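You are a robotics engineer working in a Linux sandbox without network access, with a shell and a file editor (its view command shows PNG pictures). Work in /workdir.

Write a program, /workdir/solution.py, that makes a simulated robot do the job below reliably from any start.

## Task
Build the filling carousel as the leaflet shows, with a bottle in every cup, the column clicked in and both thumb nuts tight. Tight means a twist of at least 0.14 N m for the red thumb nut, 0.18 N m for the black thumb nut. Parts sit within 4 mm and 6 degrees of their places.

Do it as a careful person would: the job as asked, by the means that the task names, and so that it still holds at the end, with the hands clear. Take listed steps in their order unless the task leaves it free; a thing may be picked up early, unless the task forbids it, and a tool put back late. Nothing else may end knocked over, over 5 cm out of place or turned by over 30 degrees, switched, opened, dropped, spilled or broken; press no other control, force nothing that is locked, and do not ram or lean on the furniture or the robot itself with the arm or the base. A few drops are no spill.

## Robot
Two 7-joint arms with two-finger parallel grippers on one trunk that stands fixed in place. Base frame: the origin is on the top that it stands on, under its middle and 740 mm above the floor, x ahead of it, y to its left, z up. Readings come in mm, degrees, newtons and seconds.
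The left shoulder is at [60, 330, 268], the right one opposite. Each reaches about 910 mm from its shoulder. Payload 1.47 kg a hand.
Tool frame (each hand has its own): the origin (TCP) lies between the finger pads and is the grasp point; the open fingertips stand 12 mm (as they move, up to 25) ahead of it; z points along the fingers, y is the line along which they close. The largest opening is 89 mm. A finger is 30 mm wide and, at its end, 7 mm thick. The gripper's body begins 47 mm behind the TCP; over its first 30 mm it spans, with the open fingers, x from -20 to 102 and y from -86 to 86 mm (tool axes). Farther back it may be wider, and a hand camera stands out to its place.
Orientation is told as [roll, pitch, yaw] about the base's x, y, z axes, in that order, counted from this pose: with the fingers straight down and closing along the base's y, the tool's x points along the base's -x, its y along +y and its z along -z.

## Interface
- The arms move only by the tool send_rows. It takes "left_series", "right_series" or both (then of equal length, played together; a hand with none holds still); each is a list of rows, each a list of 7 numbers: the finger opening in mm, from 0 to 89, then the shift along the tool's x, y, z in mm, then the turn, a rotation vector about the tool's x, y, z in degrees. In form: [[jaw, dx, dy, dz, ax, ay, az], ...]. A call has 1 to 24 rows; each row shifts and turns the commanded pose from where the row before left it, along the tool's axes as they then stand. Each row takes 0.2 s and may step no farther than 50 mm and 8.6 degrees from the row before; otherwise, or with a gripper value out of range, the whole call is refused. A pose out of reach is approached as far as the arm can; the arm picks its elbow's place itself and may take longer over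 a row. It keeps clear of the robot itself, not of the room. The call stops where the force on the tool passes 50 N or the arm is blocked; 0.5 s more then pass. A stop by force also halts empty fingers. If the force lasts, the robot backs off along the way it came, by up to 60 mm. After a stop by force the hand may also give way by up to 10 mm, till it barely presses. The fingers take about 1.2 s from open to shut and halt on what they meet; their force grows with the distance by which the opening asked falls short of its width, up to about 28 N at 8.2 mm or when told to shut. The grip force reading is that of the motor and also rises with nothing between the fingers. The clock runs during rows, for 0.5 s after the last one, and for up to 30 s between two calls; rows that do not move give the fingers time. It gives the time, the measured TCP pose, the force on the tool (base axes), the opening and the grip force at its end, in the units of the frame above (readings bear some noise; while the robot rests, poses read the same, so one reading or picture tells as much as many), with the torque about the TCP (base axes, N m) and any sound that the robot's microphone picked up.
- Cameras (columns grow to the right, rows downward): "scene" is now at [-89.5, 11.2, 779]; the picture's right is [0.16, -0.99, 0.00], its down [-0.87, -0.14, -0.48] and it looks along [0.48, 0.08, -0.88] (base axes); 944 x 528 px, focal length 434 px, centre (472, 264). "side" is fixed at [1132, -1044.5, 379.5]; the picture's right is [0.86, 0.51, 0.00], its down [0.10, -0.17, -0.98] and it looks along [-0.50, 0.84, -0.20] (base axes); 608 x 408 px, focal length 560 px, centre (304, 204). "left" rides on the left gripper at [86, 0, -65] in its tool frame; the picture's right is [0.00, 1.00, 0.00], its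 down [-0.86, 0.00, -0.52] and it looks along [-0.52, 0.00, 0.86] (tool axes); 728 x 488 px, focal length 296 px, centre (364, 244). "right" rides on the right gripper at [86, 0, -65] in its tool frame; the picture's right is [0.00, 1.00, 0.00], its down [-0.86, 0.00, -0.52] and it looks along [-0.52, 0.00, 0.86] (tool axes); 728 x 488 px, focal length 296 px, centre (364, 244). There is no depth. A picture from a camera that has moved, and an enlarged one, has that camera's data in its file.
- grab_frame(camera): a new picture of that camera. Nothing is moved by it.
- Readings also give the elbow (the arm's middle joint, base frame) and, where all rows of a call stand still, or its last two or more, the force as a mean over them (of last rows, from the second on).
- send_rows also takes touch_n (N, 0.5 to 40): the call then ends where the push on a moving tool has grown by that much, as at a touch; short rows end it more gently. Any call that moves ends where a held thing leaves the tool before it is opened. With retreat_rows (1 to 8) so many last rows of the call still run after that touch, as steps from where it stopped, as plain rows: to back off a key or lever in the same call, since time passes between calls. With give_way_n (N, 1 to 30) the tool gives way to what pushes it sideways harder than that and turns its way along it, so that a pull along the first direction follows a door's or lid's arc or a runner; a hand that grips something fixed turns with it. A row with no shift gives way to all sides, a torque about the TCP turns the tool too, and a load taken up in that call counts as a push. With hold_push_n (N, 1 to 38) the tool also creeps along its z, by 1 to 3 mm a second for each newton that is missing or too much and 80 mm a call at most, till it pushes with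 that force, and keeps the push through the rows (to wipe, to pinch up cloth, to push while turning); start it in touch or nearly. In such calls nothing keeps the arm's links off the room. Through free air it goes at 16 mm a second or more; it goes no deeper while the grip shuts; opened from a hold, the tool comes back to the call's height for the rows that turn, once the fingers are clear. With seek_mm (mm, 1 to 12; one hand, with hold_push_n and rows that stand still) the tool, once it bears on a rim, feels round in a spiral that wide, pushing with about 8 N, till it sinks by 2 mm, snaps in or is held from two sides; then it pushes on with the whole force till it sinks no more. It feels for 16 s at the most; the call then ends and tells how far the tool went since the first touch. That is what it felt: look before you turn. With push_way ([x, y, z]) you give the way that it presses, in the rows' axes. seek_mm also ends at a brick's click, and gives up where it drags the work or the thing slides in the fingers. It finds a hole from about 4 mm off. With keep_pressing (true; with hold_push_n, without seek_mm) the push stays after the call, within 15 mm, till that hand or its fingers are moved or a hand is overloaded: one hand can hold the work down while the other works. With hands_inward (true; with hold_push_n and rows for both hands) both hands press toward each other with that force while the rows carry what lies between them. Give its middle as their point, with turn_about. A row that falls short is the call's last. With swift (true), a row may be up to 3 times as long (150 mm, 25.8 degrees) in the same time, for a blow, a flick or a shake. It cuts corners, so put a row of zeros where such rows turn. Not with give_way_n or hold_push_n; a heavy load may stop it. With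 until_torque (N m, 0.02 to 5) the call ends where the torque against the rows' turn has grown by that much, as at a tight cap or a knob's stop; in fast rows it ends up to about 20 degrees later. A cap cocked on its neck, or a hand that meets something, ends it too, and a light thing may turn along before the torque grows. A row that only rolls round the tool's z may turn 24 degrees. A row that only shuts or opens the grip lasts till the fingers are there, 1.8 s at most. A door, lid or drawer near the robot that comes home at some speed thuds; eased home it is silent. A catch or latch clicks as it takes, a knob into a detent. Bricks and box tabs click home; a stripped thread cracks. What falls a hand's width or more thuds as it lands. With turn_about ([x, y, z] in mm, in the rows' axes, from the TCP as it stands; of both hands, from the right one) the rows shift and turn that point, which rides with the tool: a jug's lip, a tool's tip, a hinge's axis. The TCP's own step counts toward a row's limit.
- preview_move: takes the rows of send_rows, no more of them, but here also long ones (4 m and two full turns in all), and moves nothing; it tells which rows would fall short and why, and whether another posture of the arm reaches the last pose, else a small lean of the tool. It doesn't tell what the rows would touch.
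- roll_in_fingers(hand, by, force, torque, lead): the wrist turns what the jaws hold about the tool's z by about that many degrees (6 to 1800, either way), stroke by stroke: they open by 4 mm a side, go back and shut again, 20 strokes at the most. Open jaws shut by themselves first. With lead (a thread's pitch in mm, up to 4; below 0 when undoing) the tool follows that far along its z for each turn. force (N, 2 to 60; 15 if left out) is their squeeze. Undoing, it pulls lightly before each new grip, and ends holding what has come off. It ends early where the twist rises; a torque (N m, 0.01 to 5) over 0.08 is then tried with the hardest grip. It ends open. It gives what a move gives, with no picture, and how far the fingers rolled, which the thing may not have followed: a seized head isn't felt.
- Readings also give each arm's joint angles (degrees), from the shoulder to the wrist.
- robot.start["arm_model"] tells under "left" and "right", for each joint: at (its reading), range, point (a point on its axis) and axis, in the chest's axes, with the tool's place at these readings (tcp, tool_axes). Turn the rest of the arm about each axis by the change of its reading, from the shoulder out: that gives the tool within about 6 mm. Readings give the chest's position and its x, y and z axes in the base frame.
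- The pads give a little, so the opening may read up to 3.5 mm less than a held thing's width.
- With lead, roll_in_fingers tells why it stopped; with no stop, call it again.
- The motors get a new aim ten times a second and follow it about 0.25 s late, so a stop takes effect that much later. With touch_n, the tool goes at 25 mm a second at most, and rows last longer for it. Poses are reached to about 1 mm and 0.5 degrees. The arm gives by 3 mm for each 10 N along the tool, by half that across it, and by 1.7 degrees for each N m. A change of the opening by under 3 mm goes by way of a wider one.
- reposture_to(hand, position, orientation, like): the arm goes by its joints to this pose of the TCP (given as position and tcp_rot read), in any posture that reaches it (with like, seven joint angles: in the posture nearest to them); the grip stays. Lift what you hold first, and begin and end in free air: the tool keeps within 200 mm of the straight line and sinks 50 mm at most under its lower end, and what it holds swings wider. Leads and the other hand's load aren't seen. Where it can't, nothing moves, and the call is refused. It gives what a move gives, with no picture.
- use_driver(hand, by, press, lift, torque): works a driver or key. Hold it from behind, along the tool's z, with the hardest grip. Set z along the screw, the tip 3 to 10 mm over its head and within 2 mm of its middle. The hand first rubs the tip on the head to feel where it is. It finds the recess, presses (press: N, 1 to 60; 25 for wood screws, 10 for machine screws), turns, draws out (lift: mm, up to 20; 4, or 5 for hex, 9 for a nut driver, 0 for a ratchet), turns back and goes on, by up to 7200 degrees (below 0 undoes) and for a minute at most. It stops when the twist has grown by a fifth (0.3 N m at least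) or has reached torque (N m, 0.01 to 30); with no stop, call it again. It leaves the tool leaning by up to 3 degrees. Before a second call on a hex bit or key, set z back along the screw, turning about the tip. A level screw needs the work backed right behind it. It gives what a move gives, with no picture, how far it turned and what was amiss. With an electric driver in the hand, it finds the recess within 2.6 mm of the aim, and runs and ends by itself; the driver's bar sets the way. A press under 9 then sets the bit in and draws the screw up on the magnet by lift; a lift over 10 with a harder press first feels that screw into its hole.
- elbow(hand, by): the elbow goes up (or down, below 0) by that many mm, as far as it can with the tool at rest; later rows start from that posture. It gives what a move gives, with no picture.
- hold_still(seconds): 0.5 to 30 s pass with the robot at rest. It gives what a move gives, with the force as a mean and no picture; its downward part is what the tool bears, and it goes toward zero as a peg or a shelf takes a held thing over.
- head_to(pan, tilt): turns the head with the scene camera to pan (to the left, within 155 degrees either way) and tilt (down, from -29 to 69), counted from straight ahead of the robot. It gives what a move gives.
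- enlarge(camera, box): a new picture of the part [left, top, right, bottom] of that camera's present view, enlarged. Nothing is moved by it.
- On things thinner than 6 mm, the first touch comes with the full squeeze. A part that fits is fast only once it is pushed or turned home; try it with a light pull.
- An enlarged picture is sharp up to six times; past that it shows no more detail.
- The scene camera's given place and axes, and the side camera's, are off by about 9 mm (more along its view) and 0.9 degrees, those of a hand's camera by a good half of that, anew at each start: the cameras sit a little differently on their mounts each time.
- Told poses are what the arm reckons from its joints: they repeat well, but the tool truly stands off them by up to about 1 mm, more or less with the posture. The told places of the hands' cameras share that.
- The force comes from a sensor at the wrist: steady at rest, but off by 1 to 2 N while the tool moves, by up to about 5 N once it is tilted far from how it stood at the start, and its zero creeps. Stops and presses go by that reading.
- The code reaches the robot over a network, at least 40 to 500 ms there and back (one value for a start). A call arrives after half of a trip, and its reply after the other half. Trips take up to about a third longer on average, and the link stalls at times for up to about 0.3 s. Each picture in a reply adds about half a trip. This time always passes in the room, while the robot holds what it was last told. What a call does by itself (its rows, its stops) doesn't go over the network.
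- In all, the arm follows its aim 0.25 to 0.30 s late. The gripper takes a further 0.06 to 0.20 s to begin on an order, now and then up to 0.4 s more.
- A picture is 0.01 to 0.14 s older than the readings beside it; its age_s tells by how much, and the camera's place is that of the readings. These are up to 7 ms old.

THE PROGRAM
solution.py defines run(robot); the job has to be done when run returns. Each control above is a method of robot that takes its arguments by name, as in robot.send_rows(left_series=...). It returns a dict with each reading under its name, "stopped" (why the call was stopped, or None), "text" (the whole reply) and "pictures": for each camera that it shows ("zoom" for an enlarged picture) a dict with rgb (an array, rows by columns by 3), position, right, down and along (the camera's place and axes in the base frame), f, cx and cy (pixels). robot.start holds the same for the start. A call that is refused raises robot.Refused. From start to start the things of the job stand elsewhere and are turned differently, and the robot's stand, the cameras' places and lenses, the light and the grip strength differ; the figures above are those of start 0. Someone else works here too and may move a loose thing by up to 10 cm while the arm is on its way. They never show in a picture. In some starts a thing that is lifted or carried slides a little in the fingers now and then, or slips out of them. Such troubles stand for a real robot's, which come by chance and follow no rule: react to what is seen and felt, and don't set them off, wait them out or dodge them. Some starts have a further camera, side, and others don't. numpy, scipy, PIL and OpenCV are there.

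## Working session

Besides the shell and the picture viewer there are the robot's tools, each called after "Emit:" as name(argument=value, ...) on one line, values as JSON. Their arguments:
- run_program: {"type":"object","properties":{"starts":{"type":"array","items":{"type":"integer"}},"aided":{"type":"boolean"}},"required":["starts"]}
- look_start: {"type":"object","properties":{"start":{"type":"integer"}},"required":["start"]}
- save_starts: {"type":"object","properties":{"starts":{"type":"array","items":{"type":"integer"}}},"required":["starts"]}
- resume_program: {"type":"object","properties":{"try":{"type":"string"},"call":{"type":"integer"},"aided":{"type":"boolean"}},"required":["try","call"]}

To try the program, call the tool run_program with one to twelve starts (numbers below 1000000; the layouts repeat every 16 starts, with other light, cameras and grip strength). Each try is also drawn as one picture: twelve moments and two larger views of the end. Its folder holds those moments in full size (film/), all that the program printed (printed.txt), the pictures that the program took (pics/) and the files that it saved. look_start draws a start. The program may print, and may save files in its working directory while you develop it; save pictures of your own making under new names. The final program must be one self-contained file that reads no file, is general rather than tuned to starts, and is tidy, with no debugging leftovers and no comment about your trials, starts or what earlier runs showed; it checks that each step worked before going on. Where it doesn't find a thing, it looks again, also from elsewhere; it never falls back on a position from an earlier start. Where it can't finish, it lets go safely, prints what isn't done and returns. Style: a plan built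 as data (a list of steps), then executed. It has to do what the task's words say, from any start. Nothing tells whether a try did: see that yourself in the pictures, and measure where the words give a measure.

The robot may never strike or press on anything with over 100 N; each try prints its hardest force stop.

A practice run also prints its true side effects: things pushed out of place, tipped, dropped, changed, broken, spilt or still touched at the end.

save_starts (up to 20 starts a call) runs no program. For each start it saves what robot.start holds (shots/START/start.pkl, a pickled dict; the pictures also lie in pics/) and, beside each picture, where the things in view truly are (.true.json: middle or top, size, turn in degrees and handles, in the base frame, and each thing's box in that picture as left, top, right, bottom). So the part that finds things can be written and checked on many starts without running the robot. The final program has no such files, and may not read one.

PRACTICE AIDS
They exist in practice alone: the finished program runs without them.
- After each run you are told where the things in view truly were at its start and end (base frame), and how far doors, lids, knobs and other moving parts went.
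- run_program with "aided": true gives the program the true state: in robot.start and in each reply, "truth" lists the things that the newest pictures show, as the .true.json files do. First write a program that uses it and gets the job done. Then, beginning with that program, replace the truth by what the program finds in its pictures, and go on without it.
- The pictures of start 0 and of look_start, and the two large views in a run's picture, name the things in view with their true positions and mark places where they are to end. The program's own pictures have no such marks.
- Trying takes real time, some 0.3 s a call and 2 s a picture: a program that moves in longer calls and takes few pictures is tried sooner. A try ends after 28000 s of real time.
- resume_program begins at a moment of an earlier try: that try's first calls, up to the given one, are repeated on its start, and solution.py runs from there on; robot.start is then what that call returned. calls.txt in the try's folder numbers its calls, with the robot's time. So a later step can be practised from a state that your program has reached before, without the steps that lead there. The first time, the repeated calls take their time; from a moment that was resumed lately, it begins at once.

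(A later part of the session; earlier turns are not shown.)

View /workdir/v/scenes2.png

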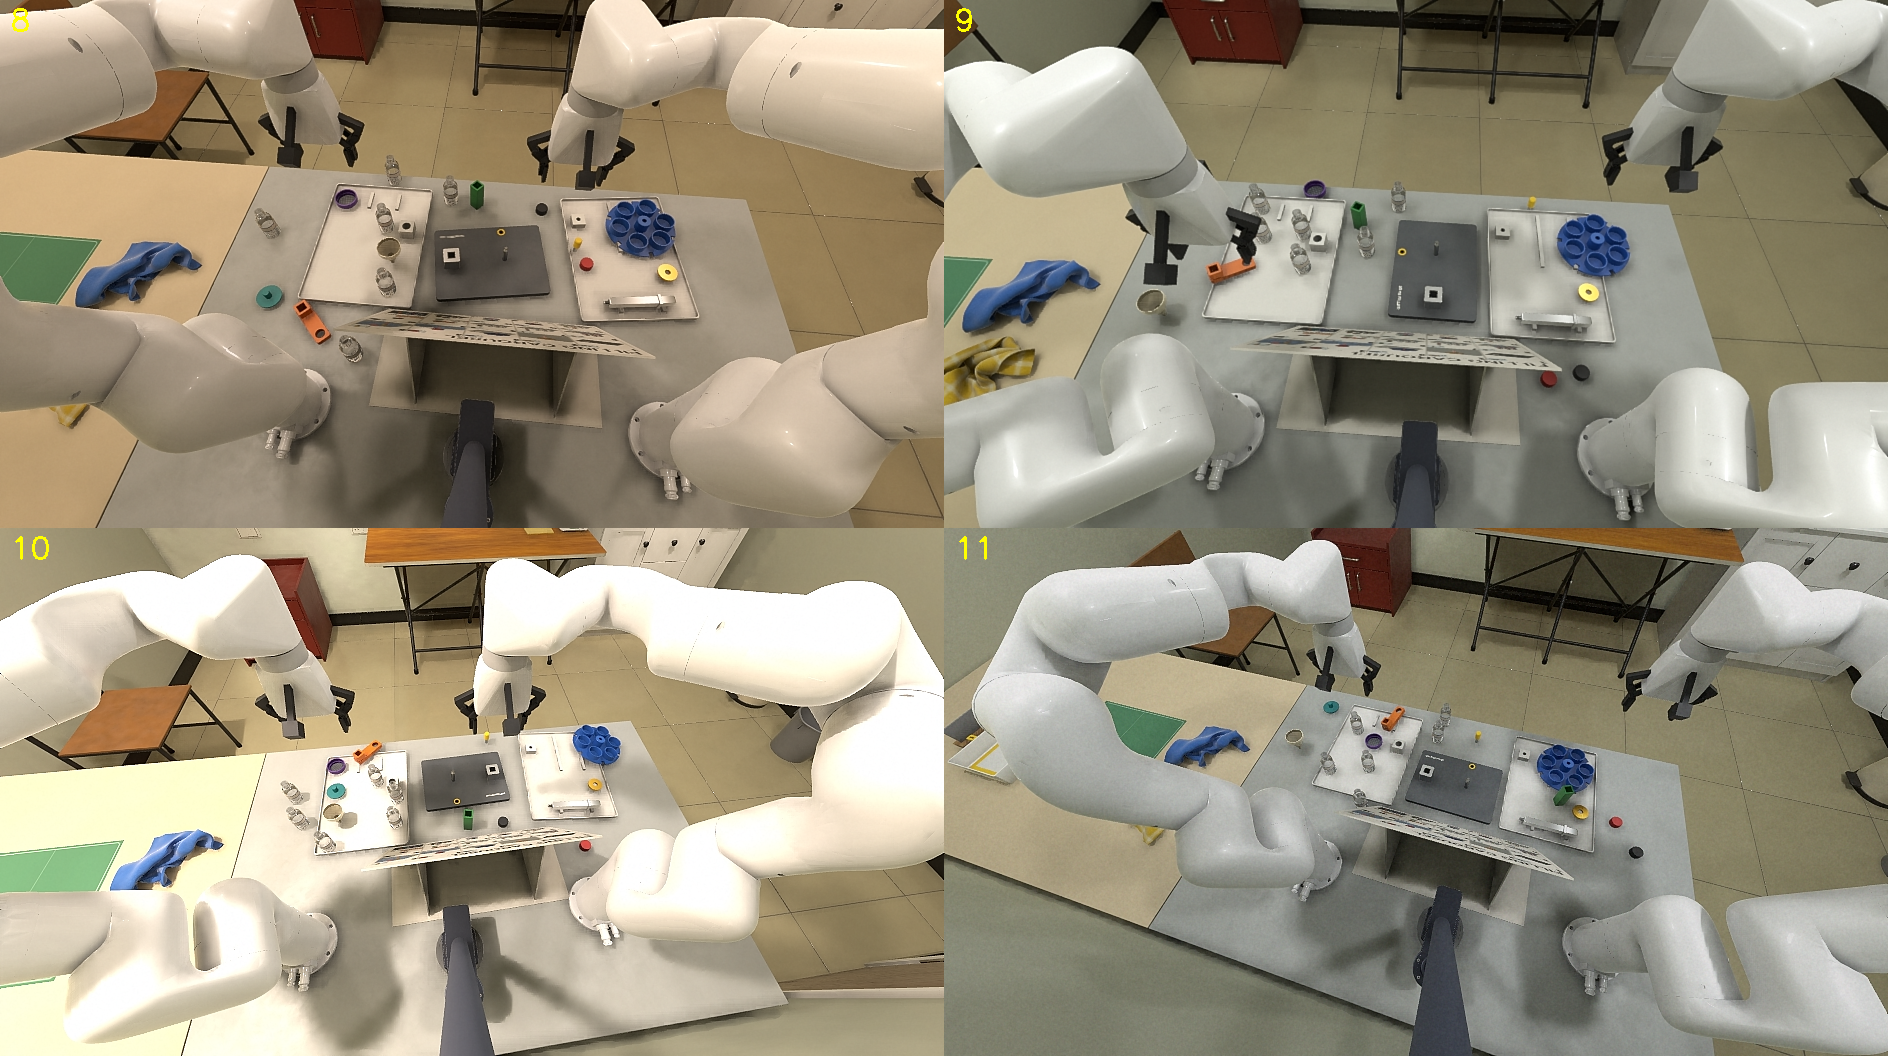

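View /workdir/v/scenes3.png

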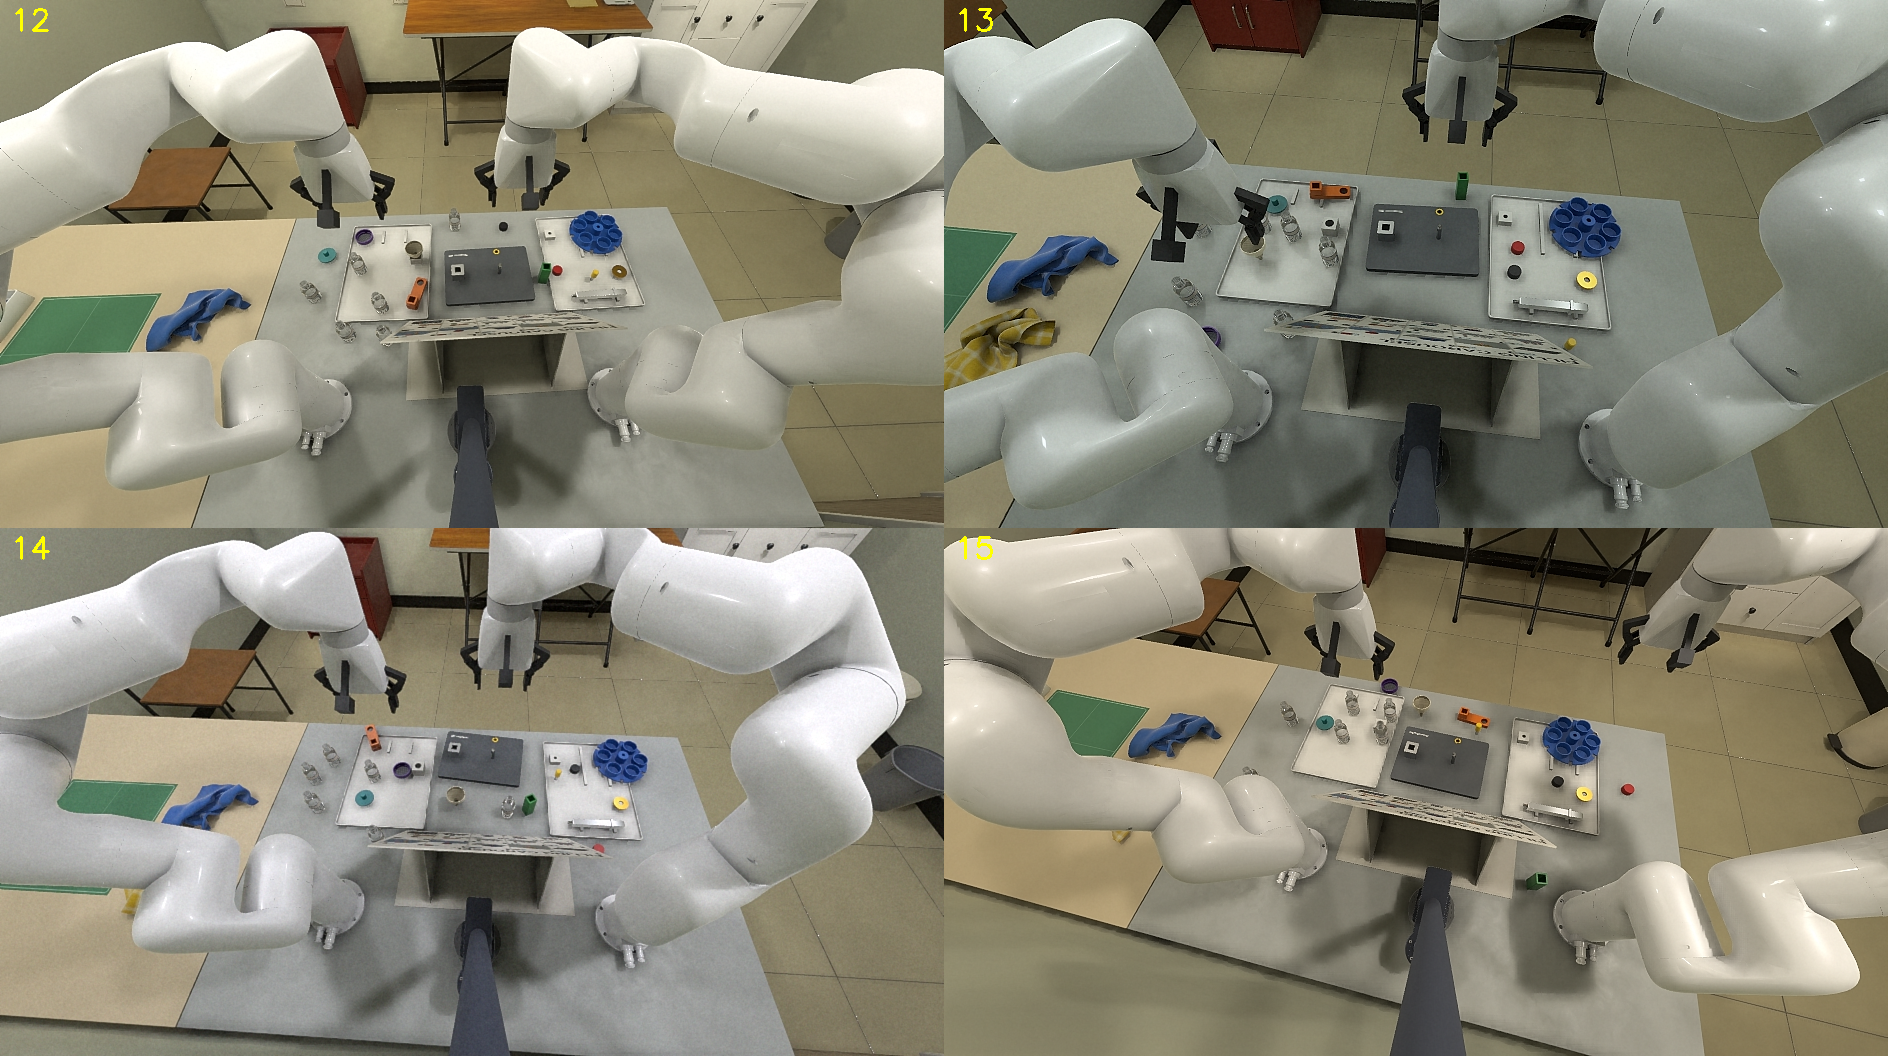

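```bash
cd /workdir; mkdir -p dev; cat > dev/mini.py <<'EOF'
import numpy as np, cv2, time, os, sys
from scipy.spatial.transform import Rotation as Rot
R0=np.diag([-1.,1,-1])
def rpy(r,p,y): return Rot.from_euler('xyz',[r,p,y],degrees=True).as_matrix()@R0
def to_rpy(R): return Rot.from_matrix(R@R0).as_euler('xyz',degrees=True)
class Arm:
    def __init__(s,robot,h):
        s.r=robot; s.h=h; s.last=robot.start; s.sync(robot.start); s.jaw=min(89,robot.start[h+'_width'])
    def sync(s,d):
        s.p=np.array(d[s.h+'_position'],float); s.R=rpy(*d[s.h+'_tcp_rot']); s.last=d
    def rows(s,p,R,jaw,step=45,astep=8):
        dp=np.array(p,float)-s.p; rv=Rot.from_matrix(s.R.T@R).as_rotvec()
        n=int(max(1,np.ceil(np.linalg.norm(dp)/step),np.ceil(np.degrees(np.linalg.norm(rv))/astep)))
        out=[];Rc=s.R.copy();d=Rot.from_rotvec(rv/n).as_matrix()
        for i in range(n):
            out.append([jaw,*(Rc.T@dp/n),*np.degrees(rv/n)]); Rc=Rc@d
        return [[float(x) for x in r] for r in out]
    def go(s,p,R=None,jaw=None,step=45,astep=8,**k):
        R=s.R if R is None else R
        if jaw is not None: s.jaw=jaw
        rows=s.rows(p,R,s.jaw,step,astep)
        for i in range(0,len(rows),24):
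            d=s.r.send_rows(**{s.h+'_series':rows[i:i+24]},**k)
            if d['stopped']: break
        s.last=d
        if d['stopped']: s.sync(d); print('stopped',d['stopped'])
        else: s.p=np.array(p,float); s.R=R
        print(s.h,'->',np.round(p,1),np.round(to_rpy(R),1),'got',d[s.h+'_position'],d[s.h+'_tcp_rot'],d[s.h+'_joint angles'],'F',d[s.h+'_force'],'w',d[s.h+'_width'],'pics',list(d.get('pictures',{})))
        return d
EOF
cat > dev/e1.py <<'EOF'
def run(robot):
    print(os.getcwd(), os.listdir('.'), os.path.exists('/workdir/dev'))
    print([m for m in dir(robot) if not m.startswith('_')])
    L=Arm(robot,'left'); R=Arm(robot,'right')
    d=robot.enlarge(camera='side',box=[110,120,290,260]); print(d['text'])
    d=R.go([560,-200,330]); print(d['text'])
    R.go([520,-100,300],rpy(0,0,90))
    d=R.go([440,20,270],rpy(0,0,170))
    robot.grab_frame(camera='right')
    d=R.go([440,20,230],rpy(0,-30,180))
    d=robot.grab_frame(camera='right'); print(d['text'])
EOF
cat dev/mini.py dev/e1.py > solution.py
```

```text
(no output)
```

Emit:
run_program(starts=[0], aided=true)

```text
start 0: the program ran to its end; ended at 6 s after 7 calls; force stops 0; side effects: none; picture: runs/002_start0/film.png
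truly, at the start (base frame, mm): carousel base middle [433.0, 65.0, 30.0], turned 91.0 degrees; thrust ring middle [370.0, -327.0, 16.0], turned 90.0 degrees; turntable middle [500.0, -277.0, 27.0], turned 90.0 degrees; index pin middle [600.0, -5.0, 22.0], turned -101.0 degrees; ruled bottle middle [217.0, 322.0, 40.0], turned 30.0 degrees; ruled bottle middle [566.0, 155.0, 40.0], turned -87.0 degrees; ruled bottle middle [391.0, 226.0, 44.0], turned -135.0 degrees; ruled bottle middle [448.0, 476.0, 40.0], turned 46.0 degrees; ruled bottle middle [547.0, 498.0, 40.0], turned 58.0 degrees; ruled bottle middle [199.0, 501.0, 40.0], turned 78.0 degrees; spacer tube middle [478.0, -157.0, 39.0], turned 4.0 degrees; funnel arm middle [552.0, 359.0, 27.0], turned -4.0 degrees; collar funnel middle [567.0, 273.0, 33.0], turned -107.0 degrees; strainer middle [450.0, 359.0, 13.0], turned -109.0 degrees; dust lid middle [352.0, 488.0, 13.0], turned 67.0 degrees; square column middle [300.0, -247.0, 22.0], turned -70.0 degrees
truly, at the end (base frame, mm): carousel base middle [433.0, 65.0, 30.0], turned 91.0 degrees; thrust ring middle [370.0, -327.0, 16.0], turned 90.0 degrees; turntable middle [500.0, -277.0, 27.0], turned 90.0 degrees; index pin middle [600.0, -5.0, 22.0], turned -101.0 degrees; ruled bottle middle [217.0, 322.0, 40.0], turned 30.0 degrees; ruled bottle middle [566.0, 155.0, 40.0], turned -87.0 degrees; ruled bottle middle [391.0, 226.0, 44.0], turned -135.0 degrees; ruled bottle middle [448.0, 476.0, 40.0], turned 46.0 degrees; ruled bottle middle [547.0, 498.0, 40.0], turned 58.0 degrees; ruled bottle middle [199.0, 501.0, 40.0], turned 78.0 degrees; spacer tube middle [478.0, -157.0, 39.0], turned 4.0 degrees; funnel arm middle [552.0, 359.0,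 27.0], turned -4.0 degrees; collar funnel middle [567.0, 273.0, 33.0], turned -107.0 degrees; strainer middle [450.0, 359.0, 13.0], turned -109.0 degrees; dust lid middle [352.0, 488.0, 13.0], turned 67.0 degrees; square column middle [300.0, -247.0, 22.0], turned -70.0 degrees
/workdir/runs/002_start0 ['.link', 'solution.py', 'printed.txt', 'pics'] True
['Refused', 'start']
2.91 times; it has an f, cx and cy of its own
right -> [ 560 -200  330] [ 0.   0.  -0.1] got [559.7, -200.3, 329.8] [-0.1, -0.1, -0.2] [-45.2, 17.7, 70.7, 90.8, -16.9, 83.5, -153.2] F [-0.1, -0.2, -0.4] w 88.8 pics []
time_s: 1.7
left_position: [347.3, 306.4, 328.5]
left_tcp_rot: [0.0, 0.0, 0.0]
left_force: [0.1, 0.1, 0.0]
left_moment: [-0.02, 0.01, -0.01]
left_width: 88.8
left_grasp_force: 0.1
left_joint angles: [61.6, -50.8, -35.3, 131.3, -26.6, 93.4, -144.2]
left_elbow: [-9.2, 520.0, 485.9]
right_position: [559.7, -200.3, 329.8]
right_tcp_rot: [-0.1, -0.1, -0.2]
right_force: [-0.1, -0.2, -0.4]
right_moment: [0.03, -0.01, 0.0]
right_width: 88.8
right_grasp_force: 0.0
right_joint angles: [-45.2, 17.7, 70.7, 90.8, -16.9, 83.5, -153.2]
right_elbow: [170.2, -369.8, 541.9]
right joints allow a turn about the tool's z of: [330.0, -50.0]
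chest position: [0.0, 0.1, 268.2]
chest axes: [[1.0, 0.0, 0.0], [0.0, 1.0, 0.0], [0.0, 0.0, 1.0]]
head pan, tilt: [9.0, 61.2]
right -> [ 520 -100  300] [ 0.  0. 90.] got [532.2, -128.8, 307.8] [0.3, -0.4, 64.7] [-19.6, 90.1, 136.7, 89.0, -90.7, 136.2, -175.5] F [0.7, 0.4, 0.1] w 88.8 pics []
right -> [440  20 270] [  0.   0. 170.] got [531.9, -128.5, 308.0] [0.0, 0.1, 64.7] [-19.5, 89.7, 136.4, 88.8, -90.7, 136.4, -175.5] F [0.0, -0.1, 0.0] w 88.8 pics []
right -> [440  20 230] [  0. -30. 180.] got [529.7, -128.0, 303.1] [0.3, -3.6, 65.2] [-19.7, 94.5, 139.9, 93.2, -93.1, 136.3, -175.2] F [0.3, -0.2, -0.2] w 88.8 pics []
taken
```

```bash
cd /workdir; ls runs/002_start0 runs/002_start0/*/; cat runs/002_start0/calls.txt; cat > dev/e1.py <<'EOF'
def run(robot):
    L=Arm(robot,'left'); R=Arm(robot,'right')
    d=R.go([560,-200,330])
    R.go([520,-100,300],rpy(0,0,-90))
    d=R.go([440,20,270],rpy(0,0,-175))
    robot.grab_frame(camera='right')
    d=R.go([420,20,200],rpy(0,-25,-180))
    d=robot.grab_frame(camera='right'); print(d['text'])
    for b in [[180,100,364,224],[364,100,548,224],[180,224,364,348],[364,224,548,348],[120,80,608,408]]:
        robot.enlarge(camera='right',box=b)
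EOF
cat dev/mini.py dev/e1.py > solution.py
```

```text
runs/002_start0:
calls.txt
film
film.png
pics
printed.txt
solution.py

runs/002_start0/film/:
00_0s.png
01_0s.png
02_0s.png
03_6s.png
04_6s.png
05_6s.png
06_6s.png
07_6s.png
08_6s.png
09_6s.png
10_6s.png
11_6s.png

runs/002_start0/pics/:
000_left.json
000_left.png
000_right.json
000_right.png
000_scene.json
000_scene.png
000_side.json
000_side.png
001_zoom.json
001_zoom.png
005_right.json
005_right.png
008_right.json
008_right.png
1 0.1 s enlarge
2 1.7 s send_rows
3 4.1 s send_rows
4 4.9 s send_rows
5 5.0 s grab_frame
6 5.8 s send_rows
7 5.9 s grab_frame
```

Emit:
run_program(starts=[0])

```text
start 0: the program ran to its end; ended at 10 s after 11 calls; force stops 0; side effects: none; picture: runs/003_start0/film.png
truly, at the start (base frame, mm): carousel base middle [433.0, 65.0, 30.0], turned 91.0 degrees; thrust ring middle [370.0, -327.0, 16.0], turned 90.0 degrees; turntable middle [500.0, -277.0, 27.0], turned 90.0 degrees; index pin middle [600.0, -5.0, 22.0], turned -101.0 degrees; ruled bottle middle [217.0, 322.0, 40.0], turned 30.0 degrees; ruled bottle middle [566.0, 155.0, 40.0], turned -87.0 degrees; ruled bottle middle [391.0, 226.0, 44.0], turned -135.0 degrees; ruled bottle middle [448.0, 476.0, 40.0], turned 46.0 degrees; ruled bottle middle [547.0, 498.0, 40.0], turned 58.0 degrees; ruled bottle middle [199.0, 501.0, 40.0], turned 78.0 degrees; spacer tube middle [478.0, -157.0, 39.0], turned 4.0 degrees; funnel arm middle [552.0, 359.0, 27.0], turned -4.0 degrees; collar funnel middle [567.0, 273.0, 33.0], turned -107.0 degrees; strainer middle [450.0, 359.0, 13.0], turned -109.0 degrees; dust lid middle [352.0, 488.0, 13.0], turned 67.0 degrees; square column middle [300.0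, -247.0, 22.0], turned -70.0 degrees
truly, at the end (base frame, mm): carousel base middle [433.0, 65.0, 30.0], turned 91.0 degrees; thrust ring middle [370.0, -327.0, 16.0], turned 90.0 degrees; turntable middle [500.0, -277.0, 27.0], turned 90.0 degrees; index pin middle [600.0, -5.0, 22.0], turned -101.0 degrees; ruled bottle middle [217.0, 322.0, 40.0], turned 30.0 degrees; ruled bottle middle [566.0, 155.0, 40.0], turned -87.0 degrees; ruled bottle middle [391.0, 226.0, 44.0], turned -135.0 degrees; ruled bottle middle [448.0, 476.0, 40.0], turned 46.0 degrees; ruled bottle middle [547.0, 498.0, 40.0], turned 58.0 degrees; ruled bottle middle [199.0, 501.0, 40.0], turned 78.0 degrees; spacer tube middle [478.0, -157.0, 39.0], turned 4.0 degrees; funnel arm middle [552.0, 359.0, 27.0], turned -4.0 degrees; collar funnel middle [567.0, 273.0, 33.0], turned -107.0 degrees; strainer middle [450.0, 359.0, 13.0], turned -109.0 degrees; dust lid middle [352.0, 488.0, 13.0], turned 67.0 degrees; square column middle [300.0, -247.0, 22.0], turned -70.0 degrees
right -> [ 560 -200  330] [ 0.   0.  -0.1] got [560.4, -200.7, 329.8] [-0.1, 0.0, -0.2] [-45.0, 17.9, 70.6, 90.6, -17.1, 83.6, -153.1] F [-0.2, -0.2, 0.0] w 88.8 pics []
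right -> [ 520 -100  300] [  0.   0. -90.] got [520.2, -100.4, 299.9] [-0.1, -0.3, -90.3] [-24.7, 12.0, 57.0, 96.4, -10.5, 77.4, -55.6] F [-0.2, 0.1, 0.3] w 88.8 pics []
right -> [440  20 270] [   0.    0. -175.] got [439.8, 19.9, 270.2] [0.3, -0.2, -175.0] [-5.5, 12.5, 53.3, 100.2, -10.6, 72.9, 45.3] F [-0.2, 0.2, -0.2] w 88.8 pics []
right -> [420  20 200] [   0.  -25. -180.] got [419.7, 19.7, 200.4] [0.3, -24.9, 179.8] [-0.7, 31.7, 49.0, 90.3, -5.5, 85.6, 48.8] F [-0.2, -0.9, -0.4] w 88.8 pics []
taken
```

```bash
cd /workdir; ls runs/003_start0/pics; python3 -c "
import cv2,glob,numpy as np
f=sorted(glob.glob('runs/003_start0/pics/*right.png'))[1:]
print(f)
cv2.imwrite('v/a.png',np.hstack([cv2.imread(x)[::-1,::-1] for x in f]))"
```

```text
000_left.json
000_left.png
000_right.json
000_right.png
000_scene.json
000_scene.png
000_side.json
000_side.png
005_right.json
005_right.png
007_right.json
007_right.png
008_zoom.json
008_zoom.png
009_zoom.json
009_zoom.png
010_zoom.json
010_zoom.png
011_zoom.json
011_zoom.png
012_zoom.json
012_zoom.png
['runs/003_start0/pics/005_right.png', 'runs/003_start0/pics/007_right.png']
```

View /workdir/v/a.png

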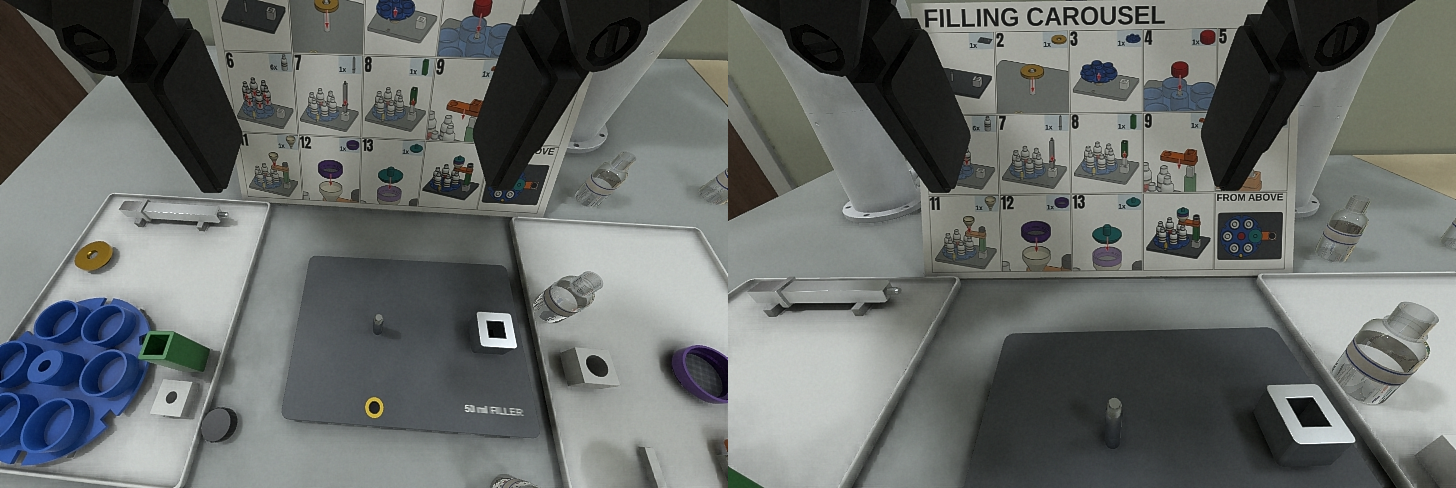

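```bash
cd /workdir; cat > dev/e1.py <<'EOF'
def proj(c,P):
    q=np.array(P,float)-c['position']; z=q@c['along']
    return np.array([c['cx']+c['f']*(q@c['right'])/z, c['cy']+c['f']*(q@c['down'])/z])
def run(robot):
    L=Arm(robot,'left'); R=Arm(robot,'right')
    d=R.go([560,-200,330])
    R.go([520,-100,300],rpy(0,0,-90))
    d=R.go([440,20,270],rpy(0,0,-175))
    d=R.go([440,30,250],rpy(0,-55,-180))
    d=robot.grab_frame(camera='right')
    for x in (170,300,430):
      for y in (20,130):
        robot.enlarge(camera='right',box=[x,y,x+164,y+110])
EOF
cat dev/mini.py dev/e1.py > solution.py
```

```text
(no output)
```

Emit:
run_program(starts=[0])

```text
start 0: the program ran to its end; ended at 11 s after 11 calls; force stops 0; side effects: none; picture: runs/004_start0/film.png
truly, at the start (base frame, mm): carousel base middle [433.0, 65.0, 30.0], turned 91.0 degrees; thrust ring middle [370.0, -327.0, 16.0], turned 90.0 degrees; turntable middle [500.0, -277.0, 27.0], turned 90.0 degrees; index pin middle [600.0, -5.0, 22.0], turned -101.0 degrees; ruled bottle middle [217.0, 322.0, 40.0], turned 30.0 degrees; ruled bottle middle [566.0, 155.0, 40.0], turned -87.0 degrees; ruled bottle middle [391.0, 226.0, 44.0], turned -135.0 degrees; ruled bottle middle [448.0, 476.0, 40.0], turned 46.0 degrees; ruled bottle middle [547.0, 498.0, 40.0], turned 58.0 degrees; ruled bottle middle [199.0, 501.0, 40.0], turned 78.0 degrees; spacer tube middle [478.0, -157.0, 39.0], turned 4.0 degrees; funnel arm middle [552.0, 359.0, 27.0], turned -4.0 degrees; collar funnel middle [567.0, 273.0, 33.0], turned -107.0 degrees; strainer middle [450.0, 359.0, 13.0], turned -109.0 degrees; dust lid middle [352.0, 488.0, 13.0], turned 67.0 degrees; square column middle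 [300.0, -247.0, 22.0], turned -70.0 degrees
truly, at the end (base frame, mm): carousel base middle [433.0, 65.0, 30.0], turned 91.0 degrees; thrust ring middle [370.0, -327.0, 16.0], turned 90.0 degrees; turntable middle [500.0, -277.0, 27.0], turned 90.0 degrees; index pin middle [600.0, -5.0, 22.0], turned -101.0 degrees; ruled bottle middle [217.0, 322.0, 40.0], turned 30.0 degrees; ruled bottle middle [566.0, 155.0, 40.0], turned -87.0 degrees; ruled bottle middle [391.0, 226.0, 44.0], turned -135.0 degrees; ruled bottle middle [448.0, 476.0, 40.0], turned 46.0 degrees; ruled bottle middle [547.0, 498.0, 40.0], turned 58.0 degrees; ruled bottle middle [199.0, 501.0, 40.0], turned 78.0 degrees; spacer tube middle [478.0, -157.0, 39.0], turned 4.0 degrees; funnel arm middle [552.0, 359.0, 27.0], turned -4.0 degrees; collar funnel middle [567.0, 273.0, 33.0], turned -107.0 degrees; strainer middle [450.0, 359.0, 13.0], turned -109.0 degrees; dust lid middle [352.0, 488.0, 13.0], turned 67.0 degrees; square column middle [300.0, -247.0, 22.0], turned -70.0 degrees
right -> [ 560 -200  330] [ 0.   0.  -0.1] got [559.8, -200.8, 330.0] [-0.1, 0.0, -0.2] [-45.2, 17.7, 70.7, 90.7, -17.0, 83.5, -153.2] F [-0.1, -0.2, 0.0] w 88.8 pics []
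right -> [ 520 -100  300] [  0.   0. -90.] got [519.9, -100.0, 300.1] [-0.1, -0.2, -90.3] [-24.6, 12.0, 57.0, 96.4, -10.4, 77.5, -55.5] F [0.0, 0.1, 0.5] w 88.8 pics []
right -> [440  20 270] [   0.    0. -175.] got [440.3, 19.6, 270.3] [0.2, -0.2, -175.0] [-5.4, 12.5, 53.1, 100.1, -10.4, 72.9, 45.2] F [-0.1, 0.2, -0.1] w 88.8 pics []
right -> [440  30 250] [   0.  -55. -180.] got [439.0, 28.4, 250.1] [0.1, -54.8, 179.4] [25.4, 66.9, 18.4, 20.7, 22.4, 136.3, 50.8] F [-0.2, -2.3, -0.5] w 88.8 pics []
```

```bash
cd /workdir; python3 -c "
import cv2,glob,numpy as np
f=sorted(glob.glob('runs/004_start0/pics/*right.png'))[1:]
cv2.imwrite('v/a.png',cv2.resize(cv2.imread(f[0])[::-1,::-1],None,fx=1.5,fy=1.5))
z=[cv2.imread(x) for x in sorted(glob.glob('runs/004_start0/pics/*zoom.png'))]
print([i.shape for i in z])
cv2.imwrite('v/b.png',np.hstack([np.vstack(z[2*i:2*i+2]) for i in range(3)])[::-1,::-1])
"
```

```text
[(488, 728, 3), (488, 728, 3), (488, 728, 3), (488, 728, 3), (488, 728, 3), (488, 728, 3)]
```

View /workdir/v/a.png

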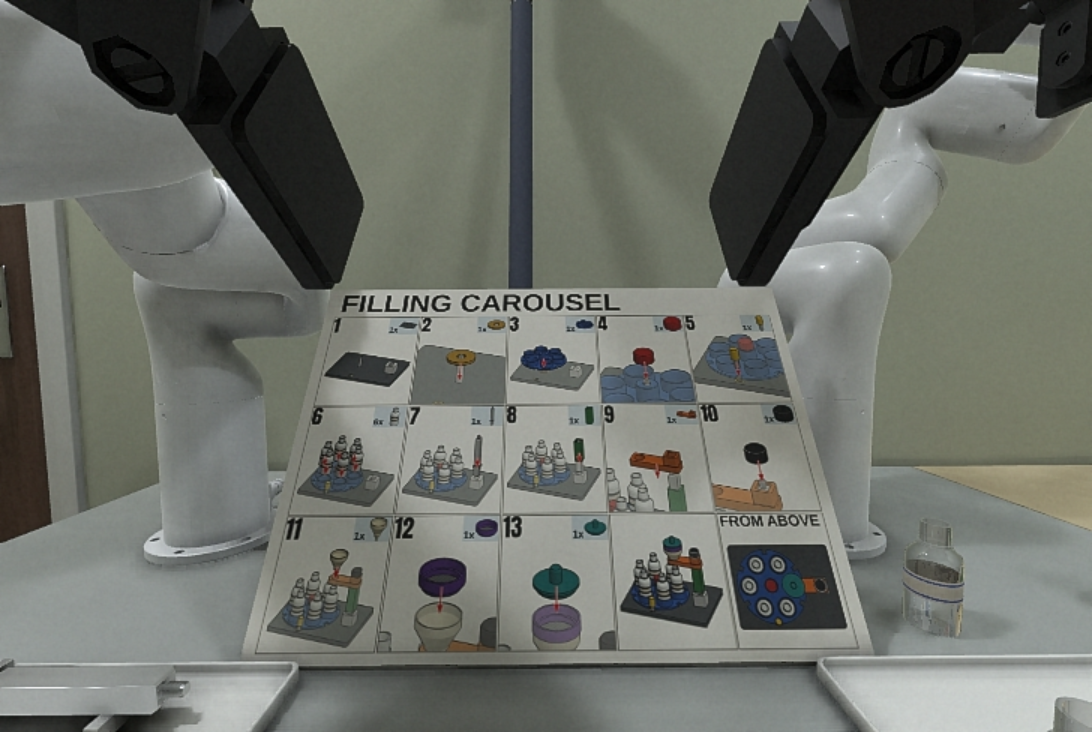

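View /workdir/v/b.png

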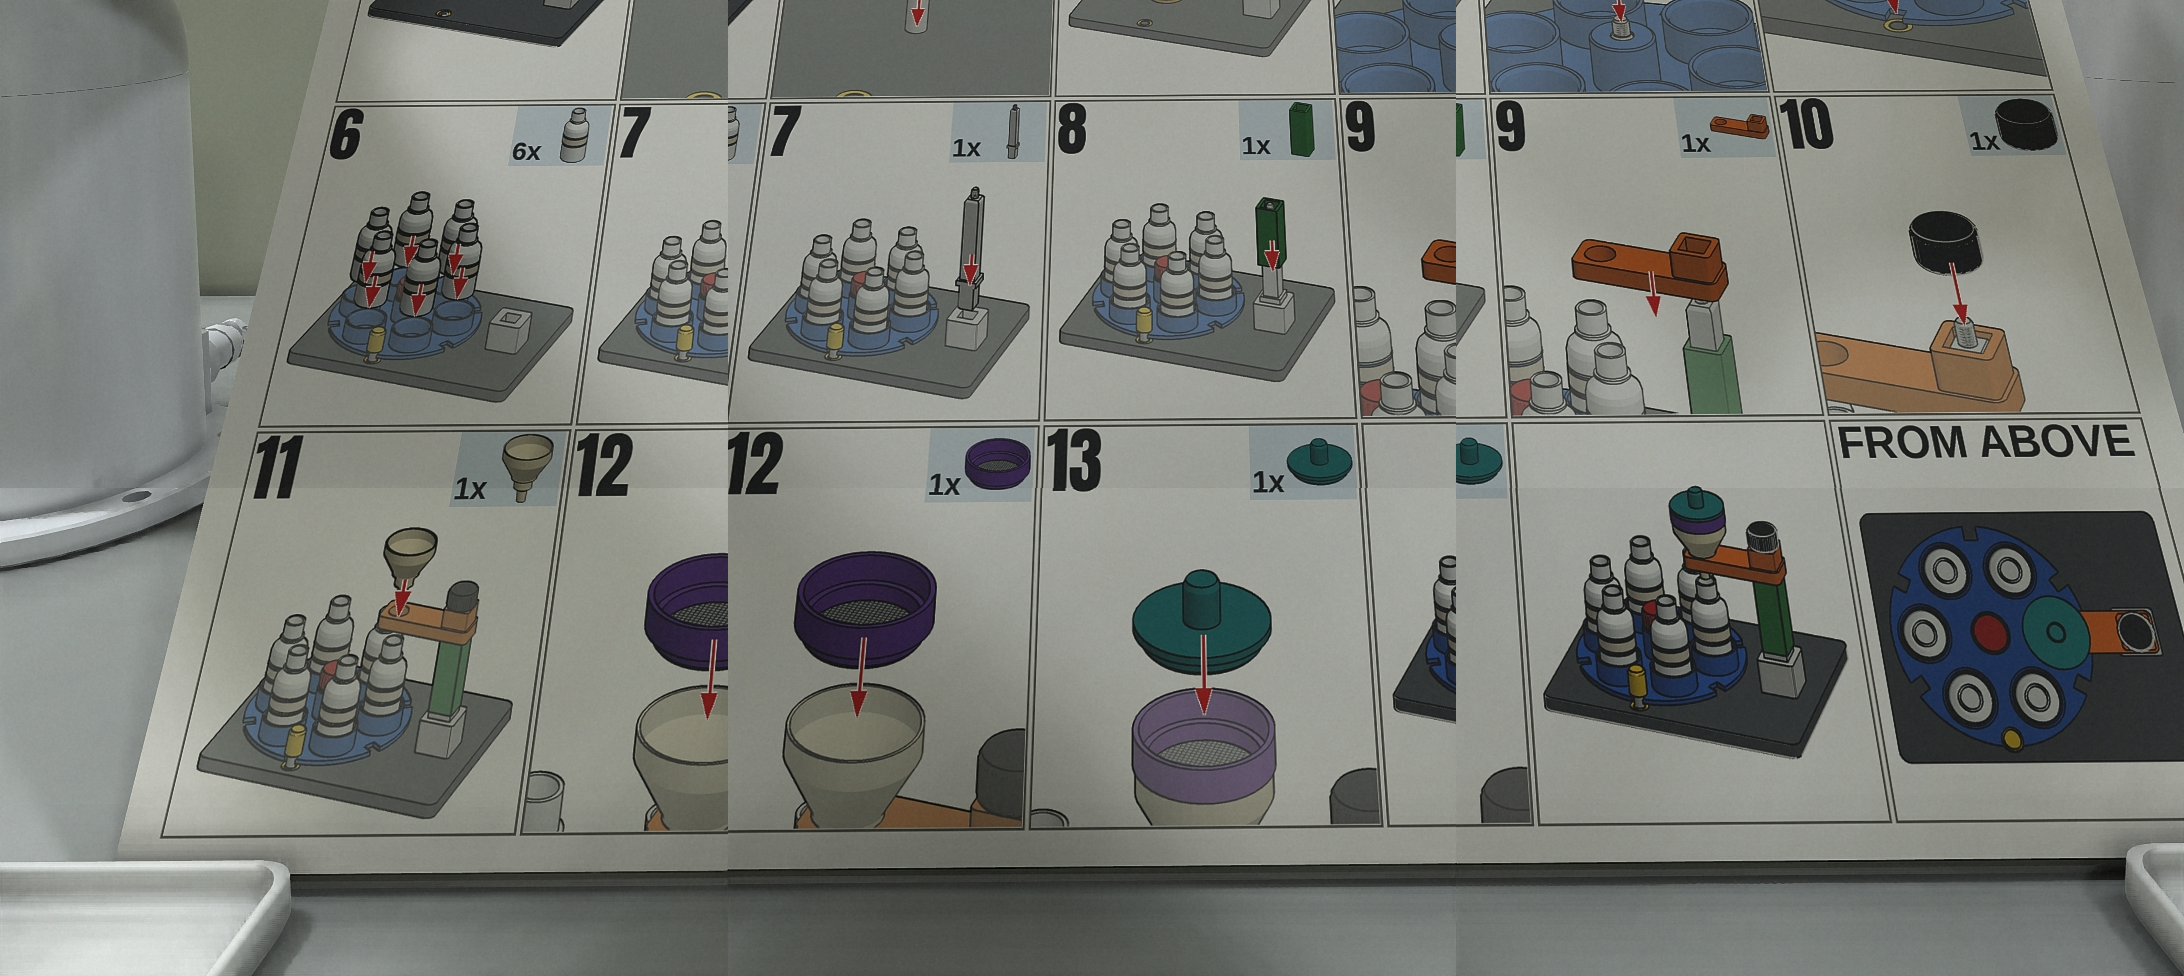

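```bash
cd /workdir; cat >> dev/mini.py <<'EOF'
CAM=np.array([86.,0,-65]); 
def proj(c,P):
    q=np.array(P,float)-c['position']; z=q@c['along']
    return np.stack([c['cx']+c['f']*(q@c['right'])/z, c['cy']+c['f']*(q@c['down'])/z],-1)
def camof(A):
    a=np.radians(31.06)
    return dict(position=A.p+A.R@CAM,right=A.R@[0,1,0],down=A.R@[-np.cos(a),0,-np.sin(a)],along=A.R@[-np.sin(a),0,np.cos(a)],f=296.3,cx=364,cy=244)
def zoom(A,P,rad,tag=''):
    c=camof(A); u=proj(c,P); h=max(41,296*rad/((np.array(P)-c['position'])@c['along'])); w=h*728/488
    x=float(np.clip(u[0],w,728-w)); y=float(np.clip(u[1],h,488-h))
    d=A.r.enlarge(camera=A.h,box=[int(x-w),int(y-h),int(x+w),int(y+h)])
    save(d['pictures']['zoom'],A.h+'_'+tag)
import pickle
N=[0]
def save(p,tag):
    N[0]+=1
    pickle.dump(p,open('%03d_%s.pkl'%(N[0],tag),'wb'))
def grab(A,tag=''):
    d=A.r.grab_frame(camera=A.h); save(d['pictures'][A.h],A.h+'_'+tag); return d
def lookat(A,P,dist,yaw,elev,off=0):
    """camera at dist from P, seeing it from elevation elev, off degrees above the picture's middle"""
    R=rpy(0,-(90-elev-31.06+off),0); R=Rot.from_euler('z',yaw,degrees=True).as_matrix()@R
    v=np.array([np.cos(np.radians(yaw))*np.cos(np.radians(elev)),np.sin(np.radians(yaw))*np.cos(np.radians(elev)),-np.sin(np.radians(elev))])
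    return np.array(P)-dist*v-R@CAM,R
def goyaw(A,p,R,yaw):
    y0=getattr(A,'yaw',0)
    if abs(yaw-y0)>150:
        A.go((A.p+p)/2+[0,0,20],rpy(0,0,(y0+yaw)/2))
    A.yaw=yaw
    return A.go(p,R)
EOF
cat > dev/e2.py <<'EOF'
def run(robot):
    L=Arm(robot,'left'); R=Arm(robot,'right')
    L.go([400,420,330])
    R.go([560,-200,300])
    B=[440,60,10]
    for yaw,el,off,dist in [(0,85,26,300),(-45,70,11,330),(-90,80,21,280),(-135,60,1,330),(-180,70,21,300),(-225,80,21,300),(-270,65,6,330),(-180,50,10,300),(-90,50,10,300)]:
        p,Rm=lookat(R,B,dist,yaw,el,off); goyaw(R,p,Rm,yaw); grab(R,'cal')
    for yaw,el in [(-90,88),(-180,45)]:
        for nm,P,rad in [('stud',[433,35,35],35),('socket',[432,150,30],35)]:
            p,Rm=lookat(R,P,220,yaw,el,20); goyaw(R,p,Rm,yaw); zoom(R,P,rad,nm)
    for nm,P,rad in [('tt',[500,-277,27],85),('ring',[370,-327,16],28),('col',[300,-247,22],55),('blk',[500,-105,10],25),('tube',[478,-157,50],45)]:
        for yaw,el in [(-180,89),(-180,45)]:
            p,Rm=lookat(R,P,240,yaw,el,25 if el>80 else 10); goyaw(R,p,Rm,yaw); zoom(R,P,rad,nm)
    R.go([500,-350,300],rpy(0,0,-150))
    for yaw,el,off,dist in [(0,85,26,300),(45,70,11,330),(90,80,21,280),(135,60,1,330),(180,70,21,300),(225,80,21,300),(270,65,6,330),(180,50,10,300),(90,50,10,300)]:
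        p,Rm=lookat(L,B,dist,yaw,el,off); goyaw(L,p,Rm,yaw); grab(L,'cal')
    for nm,P,rad in [('arm',[552,359,27],55),('fun',[567,273,33],40),('str',[450,359,13],35),('lid',[352,488,13],35),('bot',[448,476,40],48)]:
        for yaw,el in [(90,89),(90,40)]:
            p,Rm=lookat(L,P,250,yaw,el,25 if el>80 else 15); goyaw(L,p,Rm,yaw); zoom(L,P,rad,nm)
EOF
cat dev/mini.py dev/e2.py | sed "s/^        print(s.h,'->'/        if np.linalg.norm(np.array(d[s.h+'_position'])-p)>3 or d['stopped']: print(s.h,'->'/" > solution.py
```

```text
(no output)
```

Emit:
run_program(starts=[0])

```text
start 0: the program ran to its end; ended at 100 s after 87 calls; force stops 0; side effects: pressed on wally- with the arm or base; picture: runs/005_start0/film.png
truly, at the start (base frame, mm): carousel base middle [433.0, 65.0, 30.0], turned 91.0 degrees; thrust ring middle [370.0, -327.0, 16.0], turned 90.0 degrees; turntable middle [500.0, -277.0, 27.0], turned 90.0 degrees; index pin middle [600.0, -5.0, 22.0], turned -101.0 degrees; ruled bottle middle [217.0, 322.0, 40.0], turned 30.0 degrees; ruled bottle middle [566.0, 155.0, 40.0], turned -87.0 degrees; ruled bottle middle [391.0, 226.0, 44.0], turned -135.0 degrees; ruled bottle middle [448.0, 476.0, 40.0], turned 46.0 degrees; ruled bottle middle [547.0, 498.0, 40.0], turned 58.0 degrees; ruled bottle middle [199.0, 501.0, 40.0], turned 78.0 degrees; spacer tube middle [478.0, -157.0, 39.0], turned 4.0 degrees; funnel arm middle [552.0, 359.0, 27.0], turned -4.0 degrees; collar funnel middle [567.0, 273.0, 33.0], turned -107.0 degrees; strainer middle [450.0, 359.0, 13.0], turned -109.0 degrees; dust lid middle [352.0, 488.0, 13.0], turned 67.0 degrees; square column middle [300.0, -247.0, 22.0], turned -70.0 degrees
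truly, at the end (base frame, mm): carousel base middle [433.0, 65.0, 30.0], turned 91.0 degrees; thrust ring middle [370.0, -327.0, 16.0], turned 90.0 degrees; turntable middle [500.0, -277.0, 27.0], turned 90.0 degrees; index pin middle [600.0, -5.0, 22.0], turned -101.0 degrees; ruled bottle middle [217.0, 322.0, 40.0], turned 30.0 degrees; ruled bottle middle [566.0, 155.0, 40.0], turned -87.0 degrees; ruled bottle middle [391.0, 226.0, 44.0], turned -135.0 degrees; ruled bottle middle [448.0, 476.0, 40.0], turned 46.0 degrees; ruled bottle middle [547.0, 498.0, 40.0], turned 58.0 degrees; ruled bottle middle [199.0, 501.0, 40.0], turned 78.0 degrees; spacer tube middle [478.0, -157.0, 39.0], turned 4.0 degrees; funnel arm middle [552.0, 359.0, 27.0], turned -4.0 degrees; collar funnel middle [567.0, 273.0, 33.0], turned -107.0 degrees; strainer middle [450.0, 359.0, 13.0], turned -109.0 degrees; dust lid middle [352.0, 488.0, 13.0], turned 67.0 degrees; square column middle [300.0, -247.0, 22.0], turned -70.0 degrees
right -> [479.9 150.  179.7] [   0.   -33.9 -180. ] got [479.5, 92.9, 182.3] [0.0, -33.9, 179.9] [31.6, 68.1, 24.6, 21.6, 1.2, 116.9, 46.7] F [-0.4, -1.3, 0.0] w 88.8 pics []
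right -> [ 424.3 -277.   194.6] [   0.     5.1 -180. ] got [422.5, -334.7, 197.3] [-0.3, 5.1, -180.0] [-8.9, -22.8, 7.6, 145.7, 4.3, 51.9, -4.3] F [0.1, 0.2, 0.0] w 88.8 pics []
right -> [ 564.7 -277.   172.2] [   0.   -23.9 -180. ] got [563.4, -335.2, 175.9] [0.1, -23.6, 180.0] [-7.4, 29.3, 9.1, 84.6, -3.9, 90.1, 2.3] F [-0.4, -0.8, -0.1] w 88.8 pics []
stopped stopped in row 7 (right hand): the arm was blocked (forearm on something outside); the commanded pose is now the measured one
right -> [ 294.3 -327.   183.6] [   0.     5.1 -180. ] got [308.3, -383.5, 185.8] [0.0, 4.6, -179.6] [-13.2, -48.3, 0.3, 163.5, 1.4, 60.3, -14.1] F [-0.2, 0.1, 0.0] w 88.8 pics []
stopped stopped in row 6 (right hand): the arm was blocked (upper arm on something outside); the commanded pose is now the measured one
right -> [ 224.3 -247.   189.6] [   0.     5.1 -180. ] got [270.8, -267.1, 177.4] [-0.1, -2.8, 179.1] [0.7, -50.7, 14.0, 163.5, 12.1, 69.6, 5.7] F [0.0, -0.2, 0.3] w 88.8 pics []
```

```bash
cd /workdir; ls runs/005_start0
```

```text
001_right_cal.pkl
002_right_cal.pkl
003_right_cal.pkl
004_right_cal.pkl
005_right_cal.pkl
006_right_cal.pkl
007_right_cal.pkl
008_right_cal.pkl
009_right_cal.pkl
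010_right_stud.pkl
011_right_socket.pkl
012_right_stud.pkl
013_right_socket.pkl
014_right_tt.pkl
015_right_tt.pkl
016_right_ring.pkl
017_right_ring.pkl
018_right_col.pkl
019_right_col.pkl
020_right_blk.pkl
021_right_blk.pkl
022_right_tube.pkl
023_right_tube.pkl
024_left_cal.pkl
025_left_cal.pkl
026_left_cal.pkl
027_left_cal.pkl
028_left_cal.pkl
029_left_cal.pkl
030_left_cal.pkl
031_left_cal.pkl
032_left_cal.pkl
033_left_arm.pkl
034_left_arm.pkl
035_left_fun.pkl
036_left_fun.pkl
037_left_str.pkl
038_left_str.pkl
039_left_lid.pkl
040_left_lid.pkl
041_left_bot.pkl
042_left_bot.pkl
calls.txt
film
film.png
pics
printed.txt
solution.py
```

```bash
cd /workdir; cat > dev/mont.py <<'EOF'
import sys,glob,pickle,cv2,numpy as np
def load(f):
    if f.endswith('.pkl'): return pickle.load(open(f,'rb'))['rgb'][...,::-1].copy()
    return cv2.imread(f)
def mont(files,out,cols=3,scale=1.0,flip=False):
    ims=[]
    for f in files:
        im=load(f)
        if flip: im=im[::-1,::-1].copy()
        im=cv2.resize(im,(int(728*scale),int(728*scale*im.shape[0]/im.shape[1])),interpolation=cv2.INTER_AREA)
        cv2.putText(im,f.split('/')[-1][:-4],(5,18),0,0.55,(0,255,255),1); ims.append(im)
    h=max(i.shape[0] for i in ims)
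    ims=[np.pad(i,((0,h-i.shape[0]),(0,0),(0,0))) for i in ims]
    while len(ims)%cols: ims.append(ims[0]*0)
    cv2.imwrite(out,np.vstack([np.hstack(ims[i:i+cols]) for i in range(0,len(ims),cols)]))
if __name__=='__main__':
    mont(sys.argv[4:],'/workdir/v/a.png',int(sys.argv[1]),float(sys.argv[2]),sys.argv[3]=='1')
EOF
cd runs/005_start0; python3 ../../dev/mont.py 4 0.62 1 01[0-9]*.pkl 02[0-3]*.pkl; cp ../../v/a.png ../../v/b.png;  python3 ../../dev/mont.py 4 0.62 1 03[3-9]*.pkl 04*.pkl
```

```text
(no output)
```

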